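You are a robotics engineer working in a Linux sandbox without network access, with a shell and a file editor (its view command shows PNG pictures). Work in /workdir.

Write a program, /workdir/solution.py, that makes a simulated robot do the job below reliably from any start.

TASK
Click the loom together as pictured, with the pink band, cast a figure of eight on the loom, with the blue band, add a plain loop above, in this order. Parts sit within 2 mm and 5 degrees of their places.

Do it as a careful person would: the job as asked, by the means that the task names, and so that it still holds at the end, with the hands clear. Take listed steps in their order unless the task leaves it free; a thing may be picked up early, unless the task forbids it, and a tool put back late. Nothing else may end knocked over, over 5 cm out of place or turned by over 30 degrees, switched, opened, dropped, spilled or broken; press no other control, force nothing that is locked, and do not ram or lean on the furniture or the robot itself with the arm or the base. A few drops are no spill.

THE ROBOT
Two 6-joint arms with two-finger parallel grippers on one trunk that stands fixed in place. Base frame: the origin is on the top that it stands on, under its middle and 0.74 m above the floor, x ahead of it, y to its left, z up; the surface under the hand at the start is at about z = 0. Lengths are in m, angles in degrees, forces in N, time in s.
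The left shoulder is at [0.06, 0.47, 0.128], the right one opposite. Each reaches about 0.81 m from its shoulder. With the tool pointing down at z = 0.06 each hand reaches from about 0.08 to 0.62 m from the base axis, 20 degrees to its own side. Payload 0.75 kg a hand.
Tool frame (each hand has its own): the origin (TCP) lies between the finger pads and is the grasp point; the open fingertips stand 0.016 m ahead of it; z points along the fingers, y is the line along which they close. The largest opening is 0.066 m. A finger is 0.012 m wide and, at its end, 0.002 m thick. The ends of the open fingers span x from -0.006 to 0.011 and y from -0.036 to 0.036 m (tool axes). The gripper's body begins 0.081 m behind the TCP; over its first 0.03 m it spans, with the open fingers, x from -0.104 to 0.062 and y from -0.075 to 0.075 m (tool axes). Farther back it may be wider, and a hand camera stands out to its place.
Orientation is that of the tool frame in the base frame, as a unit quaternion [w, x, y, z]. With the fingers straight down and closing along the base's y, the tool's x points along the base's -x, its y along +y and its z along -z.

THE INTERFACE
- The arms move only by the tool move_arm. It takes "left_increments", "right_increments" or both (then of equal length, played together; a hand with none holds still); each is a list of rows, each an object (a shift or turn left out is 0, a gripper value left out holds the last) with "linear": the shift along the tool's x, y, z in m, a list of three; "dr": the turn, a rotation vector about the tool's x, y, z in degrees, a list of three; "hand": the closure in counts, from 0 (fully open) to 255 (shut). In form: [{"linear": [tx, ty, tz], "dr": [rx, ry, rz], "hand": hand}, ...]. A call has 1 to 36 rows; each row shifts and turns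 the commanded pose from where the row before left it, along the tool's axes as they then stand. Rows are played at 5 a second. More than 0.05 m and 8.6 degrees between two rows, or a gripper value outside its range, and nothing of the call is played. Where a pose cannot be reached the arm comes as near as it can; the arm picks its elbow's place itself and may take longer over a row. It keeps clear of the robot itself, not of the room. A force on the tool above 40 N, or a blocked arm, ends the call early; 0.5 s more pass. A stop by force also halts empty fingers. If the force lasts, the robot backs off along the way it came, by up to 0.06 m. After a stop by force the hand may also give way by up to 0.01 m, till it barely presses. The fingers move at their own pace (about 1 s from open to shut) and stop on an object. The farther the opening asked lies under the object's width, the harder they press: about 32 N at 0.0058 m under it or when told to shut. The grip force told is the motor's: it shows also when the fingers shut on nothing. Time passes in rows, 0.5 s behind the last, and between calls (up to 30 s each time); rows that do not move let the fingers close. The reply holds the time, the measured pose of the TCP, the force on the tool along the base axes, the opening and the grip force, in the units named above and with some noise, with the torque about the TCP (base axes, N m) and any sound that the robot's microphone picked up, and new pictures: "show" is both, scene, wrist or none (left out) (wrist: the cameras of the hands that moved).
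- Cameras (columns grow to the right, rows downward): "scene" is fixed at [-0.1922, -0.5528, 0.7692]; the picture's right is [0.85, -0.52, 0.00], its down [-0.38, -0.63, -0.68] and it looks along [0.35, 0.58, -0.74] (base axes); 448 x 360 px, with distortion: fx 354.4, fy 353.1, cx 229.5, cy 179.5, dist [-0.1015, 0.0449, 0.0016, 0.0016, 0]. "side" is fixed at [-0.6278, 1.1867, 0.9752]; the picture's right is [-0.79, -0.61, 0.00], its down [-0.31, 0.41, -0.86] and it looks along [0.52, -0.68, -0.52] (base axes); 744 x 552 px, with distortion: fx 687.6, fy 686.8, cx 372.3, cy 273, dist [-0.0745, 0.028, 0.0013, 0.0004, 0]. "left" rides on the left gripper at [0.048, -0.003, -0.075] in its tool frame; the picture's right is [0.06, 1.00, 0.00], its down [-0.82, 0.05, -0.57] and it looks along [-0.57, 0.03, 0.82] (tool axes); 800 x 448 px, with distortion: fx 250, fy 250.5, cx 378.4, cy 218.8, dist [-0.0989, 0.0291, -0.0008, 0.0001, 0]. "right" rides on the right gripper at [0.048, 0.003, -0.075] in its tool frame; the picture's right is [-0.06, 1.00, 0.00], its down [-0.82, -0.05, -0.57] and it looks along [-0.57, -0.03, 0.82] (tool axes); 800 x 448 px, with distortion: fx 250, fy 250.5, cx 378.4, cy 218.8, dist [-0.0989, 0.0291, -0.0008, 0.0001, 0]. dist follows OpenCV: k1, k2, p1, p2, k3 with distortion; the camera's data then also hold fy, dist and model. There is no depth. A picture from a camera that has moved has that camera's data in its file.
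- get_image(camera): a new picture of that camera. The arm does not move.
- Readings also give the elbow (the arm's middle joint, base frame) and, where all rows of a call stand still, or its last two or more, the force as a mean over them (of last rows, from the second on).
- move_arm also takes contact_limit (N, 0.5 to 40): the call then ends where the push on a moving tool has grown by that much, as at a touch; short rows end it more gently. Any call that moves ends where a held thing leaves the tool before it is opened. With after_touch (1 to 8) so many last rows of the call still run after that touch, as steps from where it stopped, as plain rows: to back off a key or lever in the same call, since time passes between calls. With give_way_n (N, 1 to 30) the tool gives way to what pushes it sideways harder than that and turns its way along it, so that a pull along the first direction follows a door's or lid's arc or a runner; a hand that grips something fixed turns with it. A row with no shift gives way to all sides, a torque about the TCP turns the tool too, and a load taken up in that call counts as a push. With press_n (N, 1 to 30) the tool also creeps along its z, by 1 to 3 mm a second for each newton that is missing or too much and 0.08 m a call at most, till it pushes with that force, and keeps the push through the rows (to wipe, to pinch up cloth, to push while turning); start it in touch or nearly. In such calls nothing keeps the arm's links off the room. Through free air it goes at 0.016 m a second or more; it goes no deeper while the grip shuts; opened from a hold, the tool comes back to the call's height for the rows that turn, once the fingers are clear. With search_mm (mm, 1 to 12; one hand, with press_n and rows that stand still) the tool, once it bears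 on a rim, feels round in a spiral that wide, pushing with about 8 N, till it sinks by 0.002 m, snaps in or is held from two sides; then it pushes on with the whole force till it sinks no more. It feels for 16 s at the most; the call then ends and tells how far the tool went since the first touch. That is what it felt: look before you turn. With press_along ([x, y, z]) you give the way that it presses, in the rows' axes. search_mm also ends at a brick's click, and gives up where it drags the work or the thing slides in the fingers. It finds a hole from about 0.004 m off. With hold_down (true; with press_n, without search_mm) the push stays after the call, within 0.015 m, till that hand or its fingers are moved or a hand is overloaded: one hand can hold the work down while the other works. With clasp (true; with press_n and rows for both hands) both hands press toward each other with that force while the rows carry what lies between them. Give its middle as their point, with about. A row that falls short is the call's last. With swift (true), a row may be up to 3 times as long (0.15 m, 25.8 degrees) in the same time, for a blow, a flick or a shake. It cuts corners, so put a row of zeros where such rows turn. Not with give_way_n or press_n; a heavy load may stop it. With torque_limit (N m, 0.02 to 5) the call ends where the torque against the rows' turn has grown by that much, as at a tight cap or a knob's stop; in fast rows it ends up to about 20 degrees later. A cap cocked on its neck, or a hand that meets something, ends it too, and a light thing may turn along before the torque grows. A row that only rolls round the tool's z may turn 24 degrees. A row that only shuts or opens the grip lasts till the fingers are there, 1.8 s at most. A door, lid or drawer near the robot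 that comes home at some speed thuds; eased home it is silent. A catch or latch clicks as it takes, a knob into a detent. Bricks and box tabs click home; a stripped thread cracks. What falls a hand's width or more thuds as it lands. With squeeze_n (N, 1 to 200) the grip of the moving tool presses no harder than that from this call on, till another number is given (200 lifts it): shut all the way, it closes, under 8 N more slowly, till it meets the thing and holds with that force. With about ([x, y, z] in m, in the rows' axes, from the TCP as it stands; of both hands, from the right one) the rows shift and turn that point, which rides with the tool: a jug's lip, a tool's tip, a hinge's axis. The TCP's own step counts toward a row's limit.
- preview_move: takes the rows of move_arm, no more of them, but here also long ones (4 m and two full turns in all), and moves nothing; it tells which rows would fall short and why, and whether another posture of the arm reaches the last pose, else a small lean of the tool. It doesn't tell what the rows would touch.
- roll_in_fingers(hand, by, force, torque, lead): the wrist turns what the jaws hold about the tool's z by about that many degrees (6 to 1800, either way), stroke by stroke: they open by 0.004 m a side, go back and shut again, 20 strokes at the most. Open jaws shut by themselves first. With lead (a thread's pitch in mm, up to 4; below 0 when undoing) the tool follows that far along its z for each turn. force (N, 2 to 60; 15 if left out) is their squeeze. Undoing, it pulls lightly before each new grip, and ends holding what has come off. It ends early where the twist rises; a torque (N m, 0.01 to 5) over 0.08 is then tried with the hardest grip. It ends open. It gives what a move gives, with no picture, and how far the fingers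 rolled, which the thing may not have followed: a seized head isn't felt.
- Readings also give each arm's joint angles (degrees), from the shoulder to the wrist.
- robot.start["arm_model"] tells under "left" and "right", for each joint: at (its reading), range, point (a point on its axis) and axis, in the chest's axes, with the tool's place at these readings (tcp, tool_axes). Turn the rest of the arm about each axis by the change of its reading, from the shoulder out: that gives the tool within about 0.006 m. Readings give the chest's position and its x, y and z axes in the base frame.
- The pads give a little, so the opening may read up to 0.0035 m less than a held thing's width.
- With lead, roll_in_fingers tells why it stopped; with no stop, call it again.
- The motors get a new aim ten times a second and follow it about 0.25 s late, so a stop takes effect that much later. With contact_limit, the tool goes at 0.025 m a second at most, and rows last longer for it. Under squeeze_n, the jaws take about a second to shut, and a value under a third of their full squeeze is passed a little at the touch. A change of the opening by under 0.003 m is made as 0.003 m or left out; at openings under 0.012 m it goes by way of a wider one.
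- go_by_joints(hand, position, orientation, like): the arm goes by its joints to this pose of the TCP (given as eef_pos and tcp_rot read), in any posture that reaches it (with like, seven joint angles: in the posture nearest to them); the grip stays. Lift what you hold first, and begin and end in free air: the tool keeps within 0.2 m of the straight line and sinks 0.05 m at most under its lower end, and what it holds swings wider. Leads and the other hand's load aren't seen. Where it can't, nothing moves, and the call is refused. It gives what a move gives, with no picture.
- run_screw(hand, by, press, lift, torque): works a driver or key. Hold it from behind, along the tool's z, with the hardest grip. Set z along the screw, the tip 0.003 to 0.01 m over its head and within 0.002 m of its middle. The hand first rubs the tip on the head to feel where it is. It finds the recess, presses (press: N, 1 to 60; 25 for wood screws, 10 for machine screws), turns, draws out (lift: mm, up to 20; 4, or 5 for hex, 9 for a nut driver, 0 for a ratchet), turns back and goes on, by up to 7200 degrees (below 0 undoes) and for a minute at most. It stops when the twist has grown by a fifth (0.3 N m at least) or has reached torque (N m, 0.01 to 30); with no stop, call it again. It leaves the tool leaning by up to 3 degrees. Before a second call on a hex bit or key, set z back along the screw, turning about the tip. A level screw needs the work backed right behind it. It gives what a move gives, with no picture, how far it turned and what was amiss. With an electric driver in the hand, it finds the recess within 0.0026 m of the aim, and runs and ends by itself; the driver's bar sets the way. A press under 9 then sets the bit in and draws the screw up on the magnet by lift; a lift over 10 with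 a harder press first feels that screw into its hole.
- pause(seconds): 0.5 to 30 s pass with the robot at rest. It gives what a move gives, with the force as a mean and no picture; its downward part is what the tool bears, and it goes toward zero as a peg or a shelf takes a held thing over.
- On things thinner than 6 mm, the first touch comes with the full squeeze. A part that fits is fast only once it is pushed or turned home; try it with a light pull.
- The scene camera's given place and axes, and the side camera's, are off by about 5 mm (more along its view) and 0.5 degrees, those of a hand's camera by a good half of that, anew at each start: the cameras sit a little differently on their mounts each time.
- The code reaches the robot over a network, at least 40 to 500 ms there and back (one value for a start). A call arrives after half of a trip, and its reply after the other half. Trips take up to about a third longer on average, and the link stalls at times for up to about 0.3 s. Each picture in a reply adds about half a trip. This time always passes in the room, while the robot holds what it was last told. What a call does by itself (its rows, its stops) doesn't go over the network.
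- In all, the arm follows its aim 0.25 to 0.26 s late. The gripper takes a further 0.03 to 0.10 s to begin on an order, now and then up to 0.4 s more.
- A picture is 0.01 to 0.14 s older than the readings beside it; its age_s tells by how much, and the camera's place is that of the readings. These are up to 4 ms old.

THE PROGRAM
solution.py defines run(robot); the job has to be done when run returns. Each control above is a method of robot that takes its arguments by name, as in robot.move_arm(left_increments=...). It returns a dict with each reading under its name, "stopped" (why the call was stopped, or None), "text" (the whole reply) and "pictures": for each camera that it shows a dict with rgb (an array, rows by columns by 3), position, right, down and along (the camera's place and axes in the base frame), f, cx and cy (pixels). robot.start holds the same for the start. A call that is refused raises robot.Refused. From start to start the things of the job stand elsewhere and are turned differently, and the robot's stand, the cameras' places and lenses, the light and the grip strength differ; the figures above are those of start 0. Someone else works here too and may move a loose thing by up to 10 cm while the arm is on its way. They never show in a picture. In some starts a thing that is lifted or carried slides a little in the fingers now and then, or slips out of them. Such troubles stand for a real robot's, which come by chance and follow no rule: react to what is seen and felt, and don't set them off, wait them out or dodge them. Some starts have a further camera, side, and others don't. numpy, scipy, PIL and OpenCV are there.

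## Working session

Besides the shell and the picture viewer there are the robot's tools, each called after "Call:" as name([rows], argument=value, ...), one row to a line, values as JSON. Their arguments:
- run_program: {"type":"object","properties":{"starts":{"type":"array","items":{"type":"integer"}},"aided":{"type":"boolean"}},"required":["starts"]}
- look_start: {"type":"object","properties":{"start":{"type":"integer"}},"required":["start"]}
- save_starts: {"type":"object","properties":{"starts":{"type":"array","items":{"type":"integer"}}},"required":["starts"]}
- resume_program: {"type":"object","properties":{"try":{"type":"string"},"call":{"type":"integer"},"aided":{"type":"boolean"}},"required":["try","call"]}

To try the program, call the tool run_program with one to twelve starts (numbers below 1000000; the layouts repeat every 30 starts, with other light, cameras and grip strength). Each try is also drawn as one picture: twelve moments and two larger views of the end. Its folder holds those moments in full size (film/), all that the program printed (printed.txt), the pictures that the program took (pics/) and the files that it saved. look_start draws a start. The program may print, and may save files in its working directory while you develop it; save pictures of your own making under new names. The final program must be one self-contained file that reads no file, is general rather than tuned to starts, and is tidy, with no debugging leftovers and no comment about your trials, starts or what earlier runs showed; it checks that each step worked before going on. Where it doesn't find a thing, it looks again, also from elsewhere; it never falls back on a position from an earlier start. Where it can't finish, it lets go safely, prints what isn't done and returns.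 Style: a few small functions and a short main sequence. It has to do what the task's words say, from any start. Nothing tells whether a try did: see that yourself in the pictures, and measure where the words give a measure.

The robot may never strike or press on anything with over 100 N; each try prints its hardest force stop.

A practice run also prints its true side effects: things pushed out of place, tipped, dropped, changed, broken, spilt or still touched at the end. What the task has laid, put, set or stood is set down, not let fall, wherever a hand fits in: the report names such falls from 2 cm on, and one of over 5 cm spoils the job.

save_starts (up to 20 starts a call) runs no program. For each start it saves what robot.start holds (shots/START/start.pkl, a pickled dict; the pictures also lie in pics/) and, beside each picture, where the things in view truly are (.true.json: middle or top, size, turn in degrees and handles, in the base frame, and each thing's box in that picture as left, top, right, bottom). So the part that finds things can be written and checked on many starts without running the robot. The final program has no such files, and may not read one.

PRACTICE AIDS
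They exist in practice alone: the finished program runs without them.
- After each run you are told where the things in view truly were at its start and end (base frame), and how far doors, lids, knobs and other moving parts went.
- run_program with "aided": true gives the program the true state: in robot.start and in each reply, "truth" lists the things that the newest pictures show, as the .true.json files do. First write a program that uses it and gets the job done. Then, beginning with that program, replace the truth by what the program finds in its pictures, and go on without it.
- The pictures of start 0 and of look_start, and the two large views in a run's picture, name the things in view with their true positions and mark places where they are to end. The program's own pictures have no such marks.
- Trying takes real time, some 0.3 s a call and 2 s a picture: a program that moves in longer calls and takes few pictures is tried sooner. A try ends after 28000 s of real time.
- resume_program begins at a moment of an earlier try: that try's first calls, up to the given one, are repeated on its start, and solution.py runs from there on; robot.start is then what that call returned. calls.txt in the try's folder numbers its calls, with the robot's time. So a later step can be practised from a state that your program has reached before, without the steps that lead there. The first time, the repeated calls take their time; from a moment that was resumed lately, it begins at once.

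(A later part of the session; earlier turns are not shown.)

```bash
cd /workdir/runs; echo == 8; grep -v "search\|tweak\|push\|landed\|  down\| ck " 041_start8/dbg.txt | cut -c1-190 | sed -n '10,200p' | grep -v "^  seated True\|snap" | cut -c1-170 | tail -72
```

```text
== 8
peg bar 2 left [239.05  62.67] -> [224.  36.] -30.0 tilt 47.0 J3 133.0 590
  located l40 0.329 [-0.4   0.    2.57  0.    0.1  -0.  ]
  gripped 0.0243 [-0.09  0.7  -0.78 -0.04  0.05 -0.17] [ 1.01 -0.95  0.06]
  in hand l41 0.421 [ 0.77 -1.43 -1.71 -0.26 -0.36  0.26] 0.0241
  put [-2.23  0.51  0.32 -0.26 -0.25 -0.37] [0.5 2.1 2.1]
peg bar 1 right [224.23  37.44] -> [197.68 -70.94] -90.0 tilt 0.0 J3 65.0 631
  located r64 0.243 [ 1.22  0.58 -0.01  0.   -0.   -1.35]
  gripped 0.008 [ 1.65 -0.06 -0.23 -0.7   0.53 -0.19] [-0.07 -0.78 -0.01]
  in hand r65 0.273 [-0.34  0.09 -1.69  0.01 -0.36  0.64] 0.008
peg bar 2 right [ 71.63 232.54] -> [ 112. -108.] -90.0 tilt 47.0 J3 68.0 698
  located r67 0.34 [-0.23 -0.01  4.91 -0.    0.08 -0.01]
  gripped 0.0241 [0.01 0.09 0.61 0.12 0.06 0.1 ] [-0.1   0.19 -0.54]
  in hand r68 0.411 [ 0.48 -2.09 -2.39  0.16 -1.98  1.17] 0.0241
  put [ 0.86 -2.15 -0.41  0.6   0.39  0.88] [-0.5 -2.   4.1]
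peg bar 1 right [ 111.64 -110.17] -> [ 197.68 -190.94] -90.0 tilt 0.0 J3 115.0 732
  located r69 0.225 [ 1.7   0.4  -0.01  0.   -0.   -1.78]
  gripped 0.0078 [-0.38  0.39  0.41 -0.33 -0.3   0.03] [-0.24 -0.83  0.02]
  in hand r70 0.276 [-0.19  0.15 -1.89 -0.62 -1.07  0.26] 0.0078
peg bar 2 left [206.13 192.32] -> [224.  36.] -30.0 tilt 42.0 J3 89.0 784
  located l42 0.071 None
  across [('l43', np.float64(0.219)), ('l44', np.float64(0.253))] [array([ 0.59, -0.01,  3.52,  0.  , -0.88,  0.01]), array([-0.16, -0.  , -0.09, -0.01, -0.01,  0.  ])]
  gripped 0.0241 [-0.14 -0.05 -0.9  -0.05  0.37  0.  ] [-0.57  1.15 -0.38]
  in hand l45 0.131 [ 0.14 -0.77 -1.53  1.6   1.27  0.93] 0.0241
  put [ 0.83  0.13 -0.09  0.3   0.   -0.59] [-2.2  2.1  5.2]
peg bar 1 right [224.42  36.44] -> [164.28 -70.93] -90.0 tilt 0.0 J3 65.0 833
  located r72 0.233 [ 1.47 -0.25 -0.01  0.    0.   -0.55]
  gripped 0.0078 [-1.29  1.55  0.42 -0.3   0.06  0.07] [0.59 1.62 0.78]
  in hand r73 0.286 [-0.95 -0.11 -1.86  0.19 -0.14  0.15] 0.0078
peg bar 3 right [101.12  75.08] -> [ 107.5 -124. ] 90.0 tilt 0.0 J3 66.0 878
  located r75 0.072 None
  across [('l46', np.float64(0.292)), ('l47', np.float64(0.216))] [array([ 0.64,  0.  , -3.83,  0.  , -0.45, -0.01]), array([ 0.53,  0.  , -0.41,  0.  ,  0.73, -0.  ])]
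  gripped 0.0 [-0.18  1.02 -7.4  -0.31 -0.15  0.22] [0.49 4.   2.85]
TROUBLE 910 a peg bar was missed 0.034 [117.63  61.42  50.76] 
  recognise ['l50', 'l51'] [[0.23, 0.14], [0.12, 0.08], [0.15, 0.09], [0.09, 0.07], [0.08, 0.04]] [0.01, 0.02]
  hint [96. 62.] -8 (array([97.57, 62.28,  4.12]), -8, array([-0.  ,  1.  , -0.03]))
AGAIN a peg bar was missed
peg bar 3 right [99.23 73.65] -> [ 107.5 -124. ] -90.0 tilt 0.0 J3 67.0 941
  located r76 0.107 None
  across [('l52', np.float64(0.234)), ('l53', np.float64(0.154))] [array([-0.11, -0.  ,  0.23,  0.  ,  0.41, -0.01]), array([-1.19, -0.  , -4.94,  0.  ,  1.23,  0.  ])]
  gripped 0.024 [-0.72 -0.44 -2.61 -0.    0.14 -0.17] [-0.26 -1.26 -0.19]
  in hand r77 0.209 [ 0.84 -0.89 -1.32 -1.47 -0.28  0.95] 0.024
  put [-0.75 -0.24 -0.19  0.71  0.22  0.17] [-0.2 -4.6  5.8]
peg bar 2 right [ 108.24 -124.23] -> [ 112. -156.] -90.0 tilt 47.0 J3 121.0 987
  located r78 0.405 [ 0.46 -0.01 -0.71  0.    1.07  0.  ]
  gripped 0.0241 [ 0.91  0.77 -1.39  0.08 -0.07  0.84] [ 0.02 -0.21 -0.28]
  in hand r79 0.402 [ 0.43 -1.67 -2.51  1.92 -0.75  0.59] 0.0241
  put [-1.57 -1.17  1.02  0.53  0.38  0.39] [-0.6 -0.6  0.5]
peg bar 1 right [ 112.31 -157.17] -> [ 164.28 -190.93] -90.0 tilt 0.0 J3 125.0 1014
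  located r80 0.226 [ 1.68 -0.06 -0.    0.    0.01 -0.69]
  gripped 0.0078 [ 0.39 -0.06  0.17  0.16 -0.28 -0.26] [0.31 1.41 0.03]
  in hand r81 0.246 [ 0.04  0.1  -1.75 -0.39 -0.26  0.35] 0.0078
pink band right 0 -180 [ 16.7 -90. ]
  ring r83 0.56 [-0.41 24.39]
  ring r84 0.68 [-0.66 25.14]
    steer (3, 30, 0) 0.0 [-0.69 -0.7  -1.66] [-2.2 -2.9  1. ]
    steer (3, 14, 0) 0.0 [ 0.53 -0.27 -0.9 ] [ 0.  -0.9 -2.4]
    strands l54 pink band -2 9 1.0 [-6.4 10. ]
    steer (1, 3, 0) -1.8 [ 0.55 -0.41 -0.04] [ 0.2 -0.4  2. ]
    steer (10, 3, 0) -1.8 [ 0.78 -0.12  0.44] [ 0.9 -1.2 -1.2]
    steer (18, 4, np.float64(0.0)) 0.0 [-0.37 -0.94  0.12] [ 1.9  1.6 -1.9]
    steer (18, 4, np.float64(0.3333333333333333)) 0.0 [ 0.28 -0.06  0.12] [0.1 0.2 0.2]
    steer (18, 4, np.float64(0.6666666666666666)) 0.0 [-0.11 -0.25  0.22] [ 1.1  0.7 -1.1]
    steer (18, 4, np.float64(1.0)) 0.0 [ 1.6   0.61 -1.37] [ 1.7  0.4 -0.4]
    steer (27, 4, 1) 0.0 [-7.32  0.61 -1.17] [ 1.3 -0.4 -1.2]
    strands l55 pink band 20 2 0.47 [-2.4 -1.4]
    strands l55 pink band 3.5 -3 0.0 None
    steer (27, 16, 1) 0.0 [ -7.33   0.62 -12.87] [ 1.2  0.3 -0.4]
    steer (15, 30, 1) 0.0 [  4.66   0.72 -26.78] [ 0.9 -0.5 -0.8]
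    steer (3, 30, 1) 0.0 [ 16.55   0.51 -26.7 ] [ 0.9  0.3 -0.5]
    steer (3, 14, 1) 0.0 [ 16.47   0.51 -10.61] [ 0.  -0.3 -0.3]
    strands l56 pink band -2 9 0.0 None
  put [-0.39 -0.37 -0.77 -0.08  0.22 -0.  ] [-3.8 -5.   9.4]
```

```bash
cd /workdir; ls; wc -l src/*
```

```text
dev
pics
runs
shots
solution.py
src
src_bak1
src_bak2
src_bak3
start0
tools
v
   75 src/10_geometry.py
  163 src/20_view.py
  173 src/25_parts.py
  283 src/30_arm.py
  283 src/40_scene.py
  158 src/45_search.py
  304 src/50_handling.py
  171 src/60_bands.py
   31 src/70_main.py
 1641 total
```

```bash
cd /workdir; cat src/10_geometry* src/20_view*
```

```text
"""Click a band loom together and cast two bands on it.

The arms first calibrate themselves on the loom board.  After that every part is
found with a hand camera, measured again in the fingers, and checked once it is set.
Poses are 4x4 matrices in the base frame; lengths are metres and angles degrees.
"""
from collections import namedtuple
from contextlib import suppress
from functools import cached_property, lru_cache
from itertools import islice, product

import cv2
import numpy as np
from numpy.linalg import inv, norm
from scipy import ndimage
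from scipy.optimize import least_squares
from scipy.spatial.transform import Rotation

MM = 0.001
UNITS = np.array([MM] * 3 + [np.pi / 180] * 3)


class Trouble(Exception):
    """A step did not work."""


# ---------------------------------------------------------------- geometry

def shift(x=0.0, y=0.0, z=0.0):
    pose = np.eye(4)
    pose[:3, 3] = x, y, z
    return pose


def turn(axis, degrees):
    i, j = {'x': (1, 2), 'y': (2, 0), 'z': (0, 1)}[axis]
    pose = np.eye(4)
    pose[i, i] = pose[j, j] = np.cos(np.radians(degrees))
    pose[j, i] = np.sin(np.radians(degrees))
    pose[i, j] = -pose[j, i]
    return pose


def nudge(step):
    """The pose of a step of three shifts (mm) and a rotation vector (degrees)."""
    step = np.asarray(step, float) * UNITS
    pose = shift(*step[:3])
    pose[:3, :3] = cv2.Rodrigues(step[3:])[0]
    return pose


def step_between(a, b):
    """The step, in the axes of a, that leads from a to b."""
    pose = inv(a) @ b
    return np.r_[pose[:3, 3], Rotation.from_matrix(pose[:3, :3]).as_rotvec()] / UNITS


def carry(pose, points):
    return np.asarray(points, float) @ pose[:3, :3].T + pose[:3, 3]


def flat(x, y, yaw, z=0.0):
    return shift(x, y, z) @ turn('z', yaw)


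def yaw_of(pose):
    return np.degrees(np.arctan2(pose[1, 0], pose[0, 0]))


def wrap(degrees):
    return (degrees + 180) % 360 - 180


DOWN = turn('y', 180)


# ---------------------------------------------------------------- pictures

# Silhouette edges of one finger near its tip: two ends and the outward side (tool axes, mm).
FINGER_EDGES = np.array([[[9.0, 1.5, 16.0], [14.34, 12.34, -10.0], [1, 1, 0]],
                         [[-1.44, -0.03, 16.0], [-16.0, 4.02, -24.0], [0, -1, 0]]]) * MM


class View:
    """A hand camera's picture and where it was taken from."""

    def __init__(self, arm, picture):
        self.arm, self.joints, self.width = arm, arm.joints.copy(), arm.width
        self.rgb = picture['rgb'].astype(np.float32)
        self.matrix = np.array([[picture['f'], 0, picture['cx']],
                                [0, picture.get('fy', picture['f']), picture['cy']], [0, 0, 1]])
        self.dist = np.array(picture.get('dist', np.zeros(5)), float)
        self.pose = arm.pose @ arm.mount

    def project(self, points, pose=None):
        local = carry(inv(self.pose if pose is None else pose), points)
        depth = np.maximum(local[..., 2], 1e-3)
        x, y = np.clip(local[..., 0] / depth, -3, 3), np.clip(local[..., 1] / depth, -3, 3)
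        k1, k2, p1, p2, k3 = self.dist
        r = x * x + y * y
        gain = 1 + r * (k1 + r * (k2 + r * k3))
        bent = np.stack([x * gain + 2 * p1 * x * y + p2 * (r + 2 * x * x),
                         y * gain + p1 * (r + 2 * y * y) + 2 * p2 * x * y], -1)
        return bent * self.matrix[[0, 1], [0, 1]] + self.matrix[:2, 2]

    def on_plane(self, pixels, height):
        """Where the rays through these pixels meet a level plane."""
        rays = cv2.undistortPointsIter(np.array(pixels, float).reshape(-1, 1, 2), self.matrix, self.dist,
                                       None, None, (cv2.TERM_CRITERIA_COUNT, 30, 0)).reshape(-1, 2)
        rays = np.c_[rays, np.ones(len(rays))] @ self.pose[:3, :3].T
        return self.pose[:3, 3] + rays * (height - self.pose[2, 3]) / np.minimum(rays[:, 2:], -1e-3)

    def tints(self, rgb=None):
        """How much bluer and how much more magenta than the table each pixel is."""
        red, green, blue = np.moveaxis(np.log((self.rgb if rgb is None else rgb) + 4), -1, 0)
        return blue - red - self.arm.table_tint[0], (red + blue) / 2 - green - self.arm.table_tint[1]

    @cached_property
    def free(self):
        """The pixels that the hand's own fingers do not cover."""
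        rows, columns = self.rgb.shape[:2]
        hidden = np.zeros((rows, columns), np.uint8)
        (tip, outer, _), (heel, inner, _) = FINGER_EDGES
        for side in (-1, 1):
            points = (np.array([inner, heel, tip * [0.8, 0, 1.05], outer]) + [0, self.width / 2, 0]) * [1, side, 1]
            a, b, c, d = self.project(points, self.arm.mount)
            border = columns * (side > 0)
            outline = [a + (a - b) * 3, a, b, c, d, [border, d[1] - 15], [border, 2 * rows]]
            cv2.fillPoly(hidden, [np.int32(outline)], 1)
        return np.float32(1 - cv2.dilate(hidden, np.ones((7, 7), np.uint8)))

    @cached_property
    def grain(self):
        """Each pixel's edge as a vector at twice the angle of its normal, longer (up to 1) the clearer it is."""
        down, right = np.gradient(cv2.GaussianBlur(np.log(self.rgb.mean(-1) + 8), (0, 0), 0.65))
        power = down ** 2 + right ** 2
        gain = cv2.erode(self.free, np.ones((3, 3))) / (power + 6 * np.median(power) + 1e-9)
        return np.float32(np.dstack([right ** 2 - down ** 2, 2 * right * down]) * gain[..., None])


def sample(image, pixels):
    pixels = np.float32(pixels)
    return cv2.remap(image, pixels[..., 0], pixels[..., 1], cv2.INTER_LINEAR)


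def find_edges(view, pose, points, tangents, outward, reach, judge):
    """Search across projected model edges for the step that judge(colours) describes.

    judge gives a level that is high inside, and which samples may be inside and outside.
    """
    pixels = view.project(points, pose)
    along = view.project(points + 1e-4 * tangents, pose) - pixels
    normals = along[:, ::-1] * [1, -1] / (norm(along, axis=1, keepdims=True) + 1e-12)
    normals *= np.sign(((view.project(points + 1e-4 * outward, pose) - pixels) * normals).sum(1))[:, None]
    steps = np.arange(-reach - 3, reach + 3.1, 0.5)
    level, inside, outside = judge(sample(view.rgb, pixels[:, None] + steps[:, None] * normals[:, None]))
    drop = (level[:, 4:-8] - level[:, 8:-4]) * (inside[:, :-12] & outside[:, 12:])
    best, rows = drop.argmax(1), np.arange(len(points))
    ramp = level[rows[:, None], best[:, None] + np.arange(13)]
    share = np.clip((ramp - ramp[:, -1:]) / (ramp[:, :1] - ramp[:, -1:] + 1e-9), 0, 1)
    found = pixels + normals * (steps[best] + 0.5 * (share.sum(1) - 0.5))[:, None]
    good = (drop[rows, best] > 0.08) & (found > 6).all(1) & (found < np.array(view.rgb.shape[1::-1]) - 6).all(1)
    return points[good], found[good], normals[good]


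def fit_camera(view, start, hinge, doubt, reaches, outline, judge):
    """The camera pose that lays outline(pose) on the picture's edges, its information and the edges' count.

    The fit steps from start about the frame hinge, by about as much as doubt allows.
    """
    def posed(step):
        return hinge @ nudge(step) @ inv(hinge) @ start

    step, information, count = np.zeros(6), np.zeros((6, 6)), 0
    prior = np.diag(1 / np.asarray(doubt, float) ** 2)
    for reach in reaches:
        points, found, normals = find_edges(view, posed(step), *outline(posed(step)), reach, judge)
        if len(points) < 10:
            return start, np.zeros((6, 6)), 0
        for _ in range(3):
            miss = [((view.project(points, posed(step + change)) - found) * normals).sum(1)
                    for change in np.r_[np.zeros((1, 6)), np.eye(6) * 0.01]]
            slope = (np.array(miss[1:]) - miss[0]) / 0.01
            weight = 1 / ((reach / 4) ** 2 + miss[0] ** 2)
            information = slope * weight @ slope.T
            step = step - np.linalg.solve(information + prior, slope * weight @ miss[0] + prior @ step)
        count = int((abs(miss[0]) < 1).sum())
    view.last = points, found, miss[0]  #DBG
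    return posed(step), information, count


def fit_fingers(view, start):
    """The camera's pose in the tool frame, from the outline of the fingers."""
    points, tangents, outward = [], [], []
    for a, b, out in FINGER_EDGES:
        for mirror in ([1, 1, 1], [1, -1, 1]):
            for t in np.linspace(0.08, 1, 20):
                points.append((a + t * (b - a) + [0, view.width / 2, 0]) * mirror)
                tangents.append((b - a) / norm(b - a) * mirror)
                outward.append(out / MM * mirror)

    def judge(colours):
        light = colours.mean(-1)
        return -light / 200, light < 85, light > 95

    model = np.array(points), np.array(tangents), np.array(outward)
    return fit_camera(view, start, start, [3, 3, 5, 0.5, 0.5, 0.5], (30, 15, 8, 4, 2, 2), lambda _: model, judge)


BOARD_HALF = np.array([0.0421, 0.1402])
BOARD_TOP, BOARD_ROUNDING = 0.01, 0.0027


def fit_board(view, start, doubt, reaches):
    """The camera's pose in the board's frame, from the board's outline."""
    def outline(pose):
        points, tangents, outward = [], [], []
        for axis, (across, along) in enumerate((np.eye(3)[:2], np.eye(3)[1::-1])):
            spots = np.arange(4 * MM - BOARD_HALF[1 - axis], BOARD_HALF[1 - axis] - 3 * MM, 2 * MM)
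            spots = spots[abs(spots) > 15 * MM * axis]
            for side in (-1, 1):
                slant = np.arctan2(BOARD_HALF[axis] - side * pose[axis, 3], pose[2, 3] - BOARD_TOP)
                inset, drop = BOARD_ROUNDING * (1 - np.array([np.cos(slant), np.sin(slant)]))
                inset, height = (inset, BOARD_TOP - drop) if slant > 0 else (0.7 * MM, 0.5 * MM)
                edge = side * across * (BOARD_HALF[axis] - inset) + [0, 0, height]
                points += list(edge + spots[:, None] * along)
                tangents += [along] * len(spots)
                outward += [side * across] * len(spots)
        return np.array(points), np.array(tangents), np.array(outward)

    def judge(colours):
        blue, magenta = view.tints(colours)
        light = colours.mean(-1)
        plain = abs(magenta) < 0.2
        return blue, (blue > 0.28) & plain & (light > 30), (blue < 0.14) & plain & (light > 50)

    return fit_camera(view, start, start, doubt, reaches, outline, judge)
```

```bash
cd /workdir; cat src/25_parts*
```

```text
# ---------------------------------------------------------------- the parts as they look

def mirrored(corners):
    """Corners (mm) and their mirror images in x and y."""
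    return np.concatenate([np.array(corners, float) * [x, y, 1] for x in (-1, 1) for y in (-1, 1)]) * MM


def circle(x, radius, z, count=12):
    angles = np.linspace(0, 2 * np.pi, count, endpoint=False)
    return np.c_[x + radius * np.cos(angles), radius * np.sin(angles), np.full(count, z)] * MM


# A cross piece as convex solids: tabs, floor, box, side walls and studs.
STUD = 16.2
CROSS_SOLIDS = ([mirrored([(x, y, z) for x, y in corners for z in (0, top)])
                 for corners, top in (([(21.35, 2.7), (18.6, 4.5)], 0.7), ([(14.2, 4.5), (10.6, 7)], 0.7), ([(8.3, 7)], 8.85))]
                + [mirrored([(10.6, 0.7, 0), (10.6, 0.7, 8.85)]) + [0, y * MM, 0] for y in (-6.3, 6.3)]
                + [np.r_[circle(x, 2.9, 0.7), circle(x, 2.9, 4.9), circle(x, 1.55, 7.4)] for x in (-STUD, STUD)])


def silhouette(view, pose, solids):
    """Points on the visible outline of a union of convex solids, with tangents and outward sides."""
    outlines = [solid[cv2.convexHull(np.float32(view.project(solid, pose)), returnPoints=False)[:, 0]]
                for solid in solids]
    hulls = [np.float32(view.project(corners, pose)) for corners in outlines]
    rows = []
    for corners, own in zip(outlines, hulls):
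        for a, b in zip(corners, np.roll(corners, -1, 0)):
            count = int(norm(b - a) / (0.7 * MM)) + 1
            points = a + (np.arange(count)[:, None] + 0.5) / count * (b - a)
            rows += [(point, (b - a) / norm(b - a), (point - corners.mean(0)) / MM)
                     for point, pixel in zip(points, view.project(points, pose))
                     if all(cv2.pointPolygonTest(hull, pixel, True) < 0.05 for hull in hulls if hull is not own)]
    rows = np.array(rows)
    return rows[sample(view.free, view.project(rows[:, 0], pose)[None])[0] > 0.99].transpose(1, 0, 2)


def purple(colours):
    """How purple colours are: about 0.4 to 1 on a cross piece and 0 beside it."""
    red, green, blue = np.moveaxis(colours, -1, 0)
    return (np.minimum(red, blue) - green) / (colours.max(-1) + 10)


def fit_cross(view, guess, doubt, reaches=(16, 8, 4, 2, 2)):
    """A cross piece's pose from its outline, or None."""
    def judge(colours):
        red, green, blue = np.moveaxis(colours, -1, 0)
        return ((red + blue) / 2 - green) / 60, purple(colours) > 0.2, purple(colours) < 0.12

    camera, _, count = fit_camera(view, inv(guess) @ view.pose, np.eye(4), doubt, reaches,
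                                  lambda pose: silhouette(view, pose, CROSS_SOLIDS), judge)
    view.count = count  #DBG
    return view.pose @ inv(camera) if count > 40 else None


def painted(view, pose, solids):
    """The pixels that convex solids cover."""
    mask = np.zeros(view.rgb.shape[:2], np.uint8)
    for solid in solids:
        cv2.fillConvexPoly(mask, cv2.convexHull(np.int32(view.project(carry(pose, solid)).round())), 1)
    return mask > 0


def purple_patches(view, known):
    """Labels of the purple patches in a picture, without the cross pieces at these known poses."""
    mask = cv2.morphologyEx(np.uint8(purple(cv2.blur(view.rgb, (3, 3))) > 0.22), cv2.MORPH_CLOSE, np.ones((3, 3)))
    for pose in known:
        if carry(inv(view.pose), pose[:3, 3])[2] > 0.04:
            mask[painted(view, pose, [mirrored([(24, 10, -2), (24, 10, 12)])])] = 0
    return ndimage.label(ndimage.binary_fill_holes(mask))[0]


def spot_crosses(view, patches, height):
    """Level frames in the middles of the cross pieces that a picture shows whole, were they at this height."""
    inside = ndimage.binary_erosion(view.free, iterations=2)
    places = []
    for rows, columns in ndimage.value_indices(patches, ignore_value=0).values():
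        if 40 < len(rows) < 12000 and inside[rows, columns].all():
            spots = view.on_plane(np.c_[columns, rows], height)[:, :2]
            spread, axes = np.linalg.eigh(np.cov(spots.T))
            if 8 * MM < np.sqrt(spread[1]) < 15 * MM and 2 * MM < np.sqrt(abs(spread[0])) < 8 * MM:
                places.append(flat(*spots.mean(0), np.degrees(np.arctan2(axes[1, 1], axes[0, 1])), height))
    return places


# A peg bar as upright cylinders (mm): place along it, radius, bottom and top.
PEGS, PEG_TOP, BORE = np.arange(-50, 51, 20), 23.0, 3.0
BAR_CYLINDERS = np.array([(x, 4.4, 1.5 * (abs(x) == 30), 8.5) for x in range(-50, 51, 10)]
                         + [(x, *size) for x in PEGS for size in ((2.6, 8.5, 21), (3.3, 21, PEG_TOP))])
ON_ITS_SIDE = shift(0, 11.5 * MM, 4.5 * MM) @ turn('x', 92)


def bar_edges(eye):
    """Points and tangents of the edges that a bar shows to an eye in its frame; those seen through it are left out."""
    rows = []
    for x, radius, bottom, top in BAR_CYLINDERS:
        rims = [(radius, bottom), (radius, top)] + [(BORE, bottom), (BORE, top)] * (x not in PEGS)
        rows += [(point, np.cross([0, 0, 1], point - [x * MM, 0, 0])) for size, z in rims for point in circle(x, size, z, 24)
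                 if z < 20 or point[0] / MM < x + 1]
        across = np.cross([0, 0, 1], eye - [x * MM, 0, 0])
        rows += [(np.array([x, 0, z]) * MM + side * radius * MM * across / norm(across), [0, 0, MM])
                 for side in (-1, 1) for z in np.arange(bottom + 0.5, top)]
    points, tangents = np.transpose(rows, (1, 0, 2))
    rays = points[:, None] / MM + np.arange(0.5, 30)[:, None] * ((eye - points) / norm(eye - points, axis=1)[:, None])[:, None]
    seen = np.ones(len(points), bool)
    for x, radius, bottom, top in BAR_CYLINDERS:
        off = np.hypot(rays[..., 0] - x, rays[..., 1])
        seen &= ~((off < radius - 0.1) & (off > (BORE + 0.1) * (x not in PEGS)) & (rays[..., 2] > bottom) & (rays[..., 2] < top)).any(1)
    return points[seen], tangents[seen]


def edge_match(view, pose, points, tangents, steps, blur=0.9):
    """How well the picture's grain runs along a model's edges (0 to 1), for each of these steps from its pose."""
    along = view.project(carry(pose, points + 0.05 * tangents)) - view.project(carry(pose, points))
    right, down = (along / norm(along, axis=1, keepdims=True)).T
    steps = np.asarray(steps) * UNITS
    moved = points @ Rotation.from_rotvec(steps[:, 3:]).as_matrix().transpose(0, 2, 1) + steps[:, None, :3]
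    found = sample(np.dstack([cv2.GaussianBlur(view.grain, (0, 0), blur), view.free]), view.project(moved, inv(pose) @ view.pose))
    match = found[..., 0] * (down ** 2 - right ** 2) - found[..., 1] * 2 * right * down
    return match.sum(1) / np.maximum(found[..., 2].sum(1), 0.4 * len(points))


def fit_bar(view, guess, doubt):
    """The pose near a guess at which a bar's edges lie best on the picture's, and how much they stand out."""
    points, tangents = bar_edges(inv(guess)[:3] @ view.pose[:, 3])
    random, doubt = np.random.default_rng(0), np.asarray(doubt, float)
    steps = random.normal(size=(3000, 6)) * doubt
    for blur, spread, thin in ((1.6, 0.8, 3), (1.2, 0.4, 2), (0.9, 0.2, 1), (0.9, 0.1, 1), (0.9, 0, 1)):
        match = edge_match(view, guess, points[::thin], tangents[::thin], steps, blur)
        best = steps[np.argsort(0.002 * ((steps / doubt) ** 2).sum(1) - match)[:20]]
        steps = np.r_[best, np.repeat(best, 12, 0) + random.normal(size=(240, 6)) * np.minimum(spread, doubt / 2)]
    pose = guess @ nudge(best[0])
    shifts = np.array([0, -10, 10, -20, 20] if doubt[0] > 3 else [0])
    here, *beside = (edge_match(view, pose, points, tangents, np.outer(shifts + off, np.eye(6)[0])) for off in (0, -5, 5))
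    return pose @ shift(shifts[here.argmax()] * MM), (here - np.mean(beside, 0))[here.argmax()]


def groove_sign(view, pose):
    """Above zero if the pegs' tops look closed toward -x and open toward +x, as the pose has it."""
    arcs = np.concatenate([circle(0, radius, PEG_TOP, 24)[np.r_[-3:4]] for radius in (2.0, 2.8)])
    points = np.concatenate([arcs + [x * MM, 0, 0] for x in PEGS])
    tangents = np.cross([0, 0, 1], np.tile(arcs, (len(PEGS), 1)))
    closed, opened = (edge_match(view, pose @ turn('z', yaw), points, tangents, np.outer([-1, 0, 1], np.eye(6)[2])).max()
                      for yaw in (180, 0))
    return closed - opened


def sparkle(view):
    """Fine detail, which gives a clear bar away on the plain table."""
    grey = cv2.GaussianBlur(view.rgb.mean(-1), (0, 0), 0.7)
    plain = np.float32(cv2.medianBlur(np.uint8(grey), 7))
    detail = abs(grey - plain)
    return cv2.GaussianBlur(np.clip(20 * (detail - 2 * np.median(detail) - 0.5) / (plain + 20), 0, 1), (0, 0), 1)


def spot_combs(detail, known, step):
    """Cells, yaws and scores of comb shapes in a map of fine detail; known marks the cells that count."""
    ticks = np.arange(-0.066, 0.0661, step) / MM
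    best, yaws = np.zeros(detail.shape), np.zeros(detail.shape)
    for yaw in range(0, 360, 4):
        along, across, _ = np.moveaxis(carry(turn('z', -yaw), np.dstack([*np.meshgrid(ticks, ticks, indexing='ij'), 0 * ticks[None].repeat(len(ticks), 0)])), -1, 0)
        barrels = (abs(along) < 54.5) & (abs(across - 7) < 4.5)
        pegs = (abs(along) < 54.5) & (abs(along % 20 - 10) < 3.3) & (abs(across + 5) < 7)
        around = (abs(along) < 63) & (abs(across) < 18) & ~ndimage.binary_dilation(barrels | pegs)
        barrels, pegs, around = (cv2.filter2D(np.float32(detail * known), -1, np.float32(mask / mask.sum()))
                                 for mask in (barrels, pegs, around))
        score = np.sqrt(np.maximum(barrels - around, 0) * np.maximum(pegs - around, 0))
        yaws[score > best] = yaw
        best = np.maximum(best, score)
    peaks = np.argwhere((best == ndimage.maximum_filter(best, int(0.03 / step))) & (best > 0.02))
    return sorted(((best[i, j], (i, j), yaws[i, j]) for i, j in peaks), reverse=True)
```

```bash
cd /workdir; cat src/30_arm*
```

```text
# ---------------------------------------------------------------- arms

SHOULDER = np.array([0.06, 0.47, 0.128])
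UPPER_ARM = np.array([0.05955, 0.0, 0.3])
FOREARM, HAND = 0.3, 0.2
JOINT_LOW = np.array([-170, -100, 16, -170, 8, -171])
JOINT_HIGH = np.array([170, 66, 174, 170, 121, 171])
SLACK = np.array([0.12, 0.95, 0.45, 0.12, 0.18, 0.2])
STIFFNESS = np.array([4, 6, 6, 1.5, 2.7, 1])
STILL = np.array([0.025, 0.03, 0.03, 0.05, 0.05, 0.1])
FULL_OPEN, TOUCH = 0.066, 4.0
TIP = np.array([2.5, 0.0, 15.3]) * MM

# Outermost points of the hand behind the fingers (tool axes, mm).
HAND_HULL = np.array([[x, y, z] for x in (-25, 25) for y in (-75, 0, 75) for z in (-81, -111)]
                     + [[x, y, z] for x, z in ((-104, -100), (-80, -88), (-100, -135)) for y in (-23, 23)]
                     + [[x, y, z] for x, z in ((62, -75), (48, -66)) for y in (-10, 10)]
                     + [[x, y, z] for x in (-35, 35) for y in (-35, 35) for z in (-150, -225)]) * MM
NOTHING = np.zeros((0, 3))


class Arm:
    """One arm: its calibrated kinematics, and motion that makes up for its joints' friction."""

    def __init__(self, robot, side):
        self.robot, self.side, self.sign = robot, side, 1 if side == 'left' else -1
        self.shoulder = SHOULDER * [1, self.sign, 1]
        self.offsets = np.zeros(6)
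        self.stand = self.tweak = np.eye(4)
        self.table_tint = np.zeros(2)
        self.load, self.snapped = NOTHING, False
        self.read(robot.start)
        self.aim, self.slack = self.joints.copy(), SLACK
        self.sense, self.driven = np.zeros(6), np.zeros(6, bool)
        picture = robot.start['pictures'][side]
        camera = shift(*picture['position'])
        camera[:3, :3] = Rotation.from_matrix(np.c_[picture['right'], picture['down'], picture['along']]).as_matrix()
        self.mount = inv(self.forward(self.joints)) @ camera
        self.open_view = View(self, picture)
        self.open_view.width = FULL_OPEN

    def forward(self, q):
        s = self.sign
        return (shift(*self.shoulder) @ turn('z', -s * q[0]) @ turn('y', q[1]) @ shift(*UPPER_ARM)
                @ turn('y', q[2] - 90) @ shift(FOREARM) @ turn('x', -s * q[3]) @ turn('y', q[4])
                @ shift(HAND) @ turn('x', -s * q[5]) @ turn('y', 90))

    def backward(self, pose):
        """Joint angles for a tool pose, elbow up; they are NaN out of reach."""
        x, y, z = pose[:3, 3] - HAND * pose[:3, 2] - self.shoulder
        out, upper = np.hypot(x, y), norm(UPPER_ARM)
        cosine = (upper ** 2 + out ** 2 + z ** 2 - FOREARM ** 2) / (2 * upper * np.hypot(out, z))
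        if abs(cosine) > 1:
            return np.full(6, np.nan)
        rise = np.arctan2(z, out) + np.arccos(cosine)
        swing, lean, dip = np.degrees([np.arctan2(y, x), np.arctan2(UPPER_ARM[2], UPPER_ARM[0]) - rise,
                                       np.arctan2(upper * np.sin(rise) - z, out - upper * np.cos(rise))])
        wrist = (turn('z', swing) @ turn('y', dip)).T @ pose @ turn('y', -90)
        roll, bend, spin = np.degrees([np.arctan2(wrist[1, 0], -wrist[2, 0]), np.arccos(np.clip(wrist[0, 0], -1, 1)),
                                       np.arctan2(wrist[0, 1], wrist[0, 2])])
        return np.array([-self.sign * swing, lean, 90 + dip - lean, -self.sign * roll, bend, -self.sign * spin])

    def read(self, reply):
        """Take in a reply; the joint readings are rounded, so the tool's position refines them."""
        self.reply = reply
        joints = np.delete(reply[self.side + '_joint angles'], 2)
        places = np.array([self.forward(joints + step)[:3, 3] for step in np.eye(7, 6, -1) * 0.1]) / MM
        slope = (places[1:] - places[0]) / 0.1
        miss = np.array(reply[self.side + '_eef_pos']) / MM - places[0]
        self.joints = joints + slope @ np.linalg.solve(slope.T @ slope + 4 * np.eye(3), miss)
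        self.width = reply[self.side + '_width']
        self.force = np.array(reply.get(self.side + '_mean force', reply[self.side + '_wrist_force']))
        self.snapped |= 'snap' in reply.get('text', '')

    @property
    def pose(self):
        """Where the tool truly is."""
        return self.pose_at(self.joints)

    def pose_at(self, joints):
        return self.tweak @ self.stand @ self.forward(joints + self.offsets)

    def solve(self, pose):
        """The joint readings at which the tool truly has this pose."""
        joints = self.backward(inv(self.tweak @ self.stand) @ pose) - self.offsets
        joints[5] = wrap(joints[5])
        return joints

    def reaches(self, pose, margin=0.0):
        joints = self.solve(pose)
        return bool(((joints > JOINT_LOW + margin) & (joints < JOINT_HIGH - margin)).all())

    def lifted(self, pose, by):
        """A pose lifted by so much, and drawn toward the middle of the arm's reach as far as that needs."""
        inward = (self.shoulder - pose[:3, 3]) * [1, 1, 0]
        inward *= np.sign(norm(inward) - 0.3) / norm(inward)
        poses = (shift(*inward * back + [0, 0, max(by, 0)]) @ pose for back in np.arange(0, 0.2, 0.005))
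        return next((place for place in poses if self.reaches(place)), pose)

    def sees(self, pose, points):
        """Which of these points the camera would see past the open fingers, with the tool at this pose."""
        return sample(self.open_view.free, self.open_view.project(points, pose @ self.mount)[None])[0] > 0.99

    def elbow(self, joints):
        """The corner of the upper arm, which swings out behind the shoulder when the hand comes near."""
        return carry(shift(*self.shoulder) @ turn('z', -self.sign * joints[0]) @ turn('y', joints[1]), UPPER_ARM * [0, 0, 1])

    def line_to(self, goal, stride=0.03, swing=7.0):
        """Joint angles along a straight way to the goal that starts and ends gently."""
        start, last = self.pose, self.solve(goal)
        axis = np.cross(start[:3, 2], goal[:3, 2])
        lean = axis / (norm(axis) + 1e-12) * np.degrees(np.arctan2(norm(axis), start[:3, 2] @ goal[:3, 2]))
        lean = np.r_[0, 0, 0, lean @ start[:3, :3]]
        spin = yaw_of(inv(start @ nudge(lean)) @ goal)

        def way(shares):
            joints = np.array([self.solve(shift(*t * (goal - start)[:3, 3]) @ start @ nudge(t * lean)
                                          @ turn('z', t * spin)) for t in shares])
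            joints[:, 5] = np.unwrap(np.r_[self.joints[5], joints[:, 5]], period=360)[1:]
            return joints

        if np.isnan(way(np.linspace(0, 1, 9))).any():
            raise Trouble('a place is out of reach')
        spin += self.sign * (way(np.linspace(0, 1, 9))[-1, 5] - last[5])
        count = int(np.ceil(max(norm((goal - start)[:3, 3]) / stride, np.hypot(norm(lean), spin) / swing)))
        joints = way(eased(count))
        if not ((joints > JOINT_LOW - 3) & (joints < JOINT_HIGH + 3)).all():
            raise Trouble('a way is out of reach')
        return joints

    def play(self, rows, **options):
        """Send rows to the arm, in as many calls as they need."""
        for first in range(0, len(rows), 36):
            extra = options if first + 36 >= len(rows) else {}
            self.read(self.robot.move_arm(**{self.side + '_increments': rows[first:first + 36]}, **extra))
            if self.reply['stopped']:
                self.aim = self.joints.copy()
                raise Trouble('the %s arm was stopped (%s)' % (self.side, self.reply['stopped']))
        return self.reply

    def rows_to(self, aim):
        """Rows that take the motors' aim to these joint angles."""
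        step = step_between(self.forward(self.aim), self.forward(aim))
        self.aim = aim
        return rows_for(step, int(np.ceil(max(norm(step[:3]) / 48, norm(step[3:]) / 8.4, 1))))

    def may_go(self, stops):
        """Whether the robot lets the arm go through these joint angles, with their slack, past its own body."""
        stops = [self.aim, *stops] + [stops[-1] + SLACK * [0, lean, 1, 0, 0, 0] for lean in (-1, 1)]
        poses = [self.forward(a + share * (b - a)) for a, b in zip(stops, stops[1:]) for share in (0, 0.25, 0.5, 0.75)]
        rows = [rows_for(step_between(a, b), 1)[0] for a, b in zip(poses, poses[1:] + [self.forward(stops[-1])])]
        try:
            return 'fall short' not in self.robot.preview_move(**{self.side + '_increments': rows})['text']
        except self.robot.Refused:
            return False

    def follow(self, way, opening=None):
        """Go through joint angles, each joint's aim leading by the slack that its friction leaves."""
        rows, start, reached, sense = [], self.joints, self.joints, np.zeros(6)
        idle = np.where(self.driven, self.joints, self.aim)
        for joints in way:
            moving = abs(joints - reached) > STILL
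            sense = np.where(moving, np.sign(joints - reached), sense)
            reached = np.where(moving, joints, reached)
            rows += self.rows_to(np.where(sense == 0, idle, reached + sense * self.slack))
        if opening is not None:
            rows[0]['hand'] = counts_for(opening)
        self.driven = sense != 0
        self.play(rows + [{}])
        TRACE.append((self.side, start, reached, self.joints, sense, self.sense, self.slack, self.force, len(rows)))  #DBG
        if self.force[2] < TOUCH:
            self.learn_slack(sense, abs(reached - start), (reached - self.joints) * sense)
        self.sense = np.where(self.driven, sense, self.sense)

    def learn_slack(self, sense, travel, lag):
        """After a free move, learn from each joint's lag how wide its slack is and where its aim lies in it."""
        turned_back = (sense * self.sense < 0) & (travel < 3)
        self.slack = np.clip(self.slack + turned_back * np.clip(lag - 0.15 * SLACK, -0.4, 0.4) / 4, SLACK / 2, 1.5 * SLACK)
        lead = np.where(sense == 0, np.clip(self.aim - self.joints, -self.slack, self.slack), sense * self.slack)
        trust = np.where((lag > 0.6 * travel) | (travel.max() > 3), 1, 0.5)
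        self.aim = self.aim + trust * (self.joints + lead - self.aim)

    def move(self, goal, stride=0.03, **options):
        self.follow(self.line_to(goal, stride), **options)

    def slope(self):
        """How the tool steps (base axes; mm and degrees) for a degree of each joint."""
        steps = [step_between(self.pose, self.pose_at(self.joints + 0.1 * joint)) / 0.1 for joint in np.eye(6)]
        return np.kron(np.eye(2), self.pose[:3, :3]) @ np.transpose(steps)

    def correction(self, goal, least):
        """The joint steps to a goal near by; shoulder and elbow rest if theirs is under least."""
        miss = np.kron(np.eye(2), self.pose[:3, :3]) @ step_between(self.pose, goal)
        slope = self.slope()
        for joint in (1, 2):
            slope[:, joint] *= abs(np.linalg.lstsq(slope, miss, rcond=1e-4)[0][joint]) > least[joint - 1]
        return np.linalg.lstsq(slope, miss, rcond=1e-4)[0]

    def settle(self, goal, across=0.6, upright=1.0, tries=8):
        """Correct until the tool is within so many mm of the goal, level and in height, unless it bears on something."""
        for _ in range(tries):
            miss = (self.pose - goal)[:3, 3] / MM
            TRACE.append(('settle', _, miss, step_between(goal, self.pose)[3:]))  #DBG
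            if norm(miss[:2]) < across and abs(miss[2]) < upright and norm(step_between(goal, self.pose)[3:]) < 1.2:
                break
            if self.force[2] < 2 * TOUCH:
                self.follow([self.joints + self.correction(goal, (0.3, 0.12))])

    def swung_to(self, height):
        """The joint angles with which the shoulder alone brings the tool to this height."""
        joints = self.joints.copy()
        for _ in range(2):
            joints[1] += (height - self.pose_at(joints)[2, 3]) / MM / self.slope()[2, 1]
        return joints

    def land(self, goal, across, depth=0.0):
        """Come down onto a goal from just over it, and on by some depth, unless the tool touches something before.

        The shoulder lowers the tool only while the other joints keep it within so many mm of its line.
        """
        for count in range(20):
            height = (self.pose - goal)[2, 3]
            if height < 0.6 * MM - depth or self.force[2] > TOUCH:
                break
            landing = self.pose_at(self.swung_to(goal[2, 3]))
            miss = step_between(goal, landing)
            TRACE.append(('land', count, miss, height / MM, self.force))  #DBG
            steps = self.correction(self.pose @ inv(landing) @ goal, (0, 0.2))
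            if height < 0.6 * MM or norm(miss * [1, 1, 1, 0.3, 0.3, 0.6]) < across * (1 + count / 10) + height / MM / 4:
                steps = self.swung_to(self.pose[2, 3] - min(0.7 * (height + depth), max(height / 2, 2.5 * MM))) - self.joints
            elif height / MM - steps[1] * self.slope()[2, 1] > 1.5:
                steps[1] = 0
            self.follow([self.joints + steps])

    def push(self, force):
        """Bring the force on the tool toward one that is straight up and this strong."""
        torques = np.degrees(self.slope()[:3].T * MM) @ ([0, 0, force] - self.force)
        self.play(self.rows_to(self.aim - torques / STIFFNESS) + [{}] * 3)

    def relax(self):
        """Aim at where the arm is, so that it neither presses nor creeps."""
        self.play(self.rows_to(self.joints.copy()))

    def grip(self, opening, squeeze=200):
        self.play([{'hand': counts_for(opening)}] + [{}] * 2, squeeze_n=squeeze)

    def look(self):
        """A picture from this hand's camera, once the arm has come to rest."""
        view = View(self, self.play([{}], show='wrist')['pictures'][self.side])
        note_view(view)  #DBG
        return view


def rows_for(step, count):
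    return [{'linear': ((nudge(step * k / count)[:3, :3].T @ step[:3]) * MM / count).tolist(),
             'dr': (step[3:] / count).tolist()} for k in range(count)]


@lru_cache
def finger_points(opening):
    """Points on the outside of both fingers, from their ends up."""
    return np.array([[x, side * (opening / MM / 2 + inner + 0.4 * up * inner), TIP[2] / MM - up]
                     for up in range(0, 97, 6) for x in (-1.5 - 0.36 * up, 2.5, 6.5 + 0.21 * up)
                     for side in (-1, 1) for inner in (0, 0.5, 1)]) * MM


def eased(count):
    """Shares of a way of so many full steps that starts and ends gently."""
    speeds = np.r_[0.5, np.ones(count), 0.5] if count > 1 else np.ones(1)
    return np.cumsum(speeds) / speeds.sum()


def way_through(stops):
    """Joint angles in small steps through these stops."""
    lengths = np.r_[0, np.cumsum((abs(np.diff(stops, axis=0)) / [4, 4, 5, 7, 7, 7]).max(1) + 1e-6)]
    shares = eased(int(np.ceil(lengths[-1]))) * lengths[-1]
    return np.transpose([np.interp(shares, lengths, angles) for angles in np.transpose(stops)])


def counts_for(opening):
    return int(np.clip(round(255 * (1 - opening / FULL_OPEN)), 0, 255))
```

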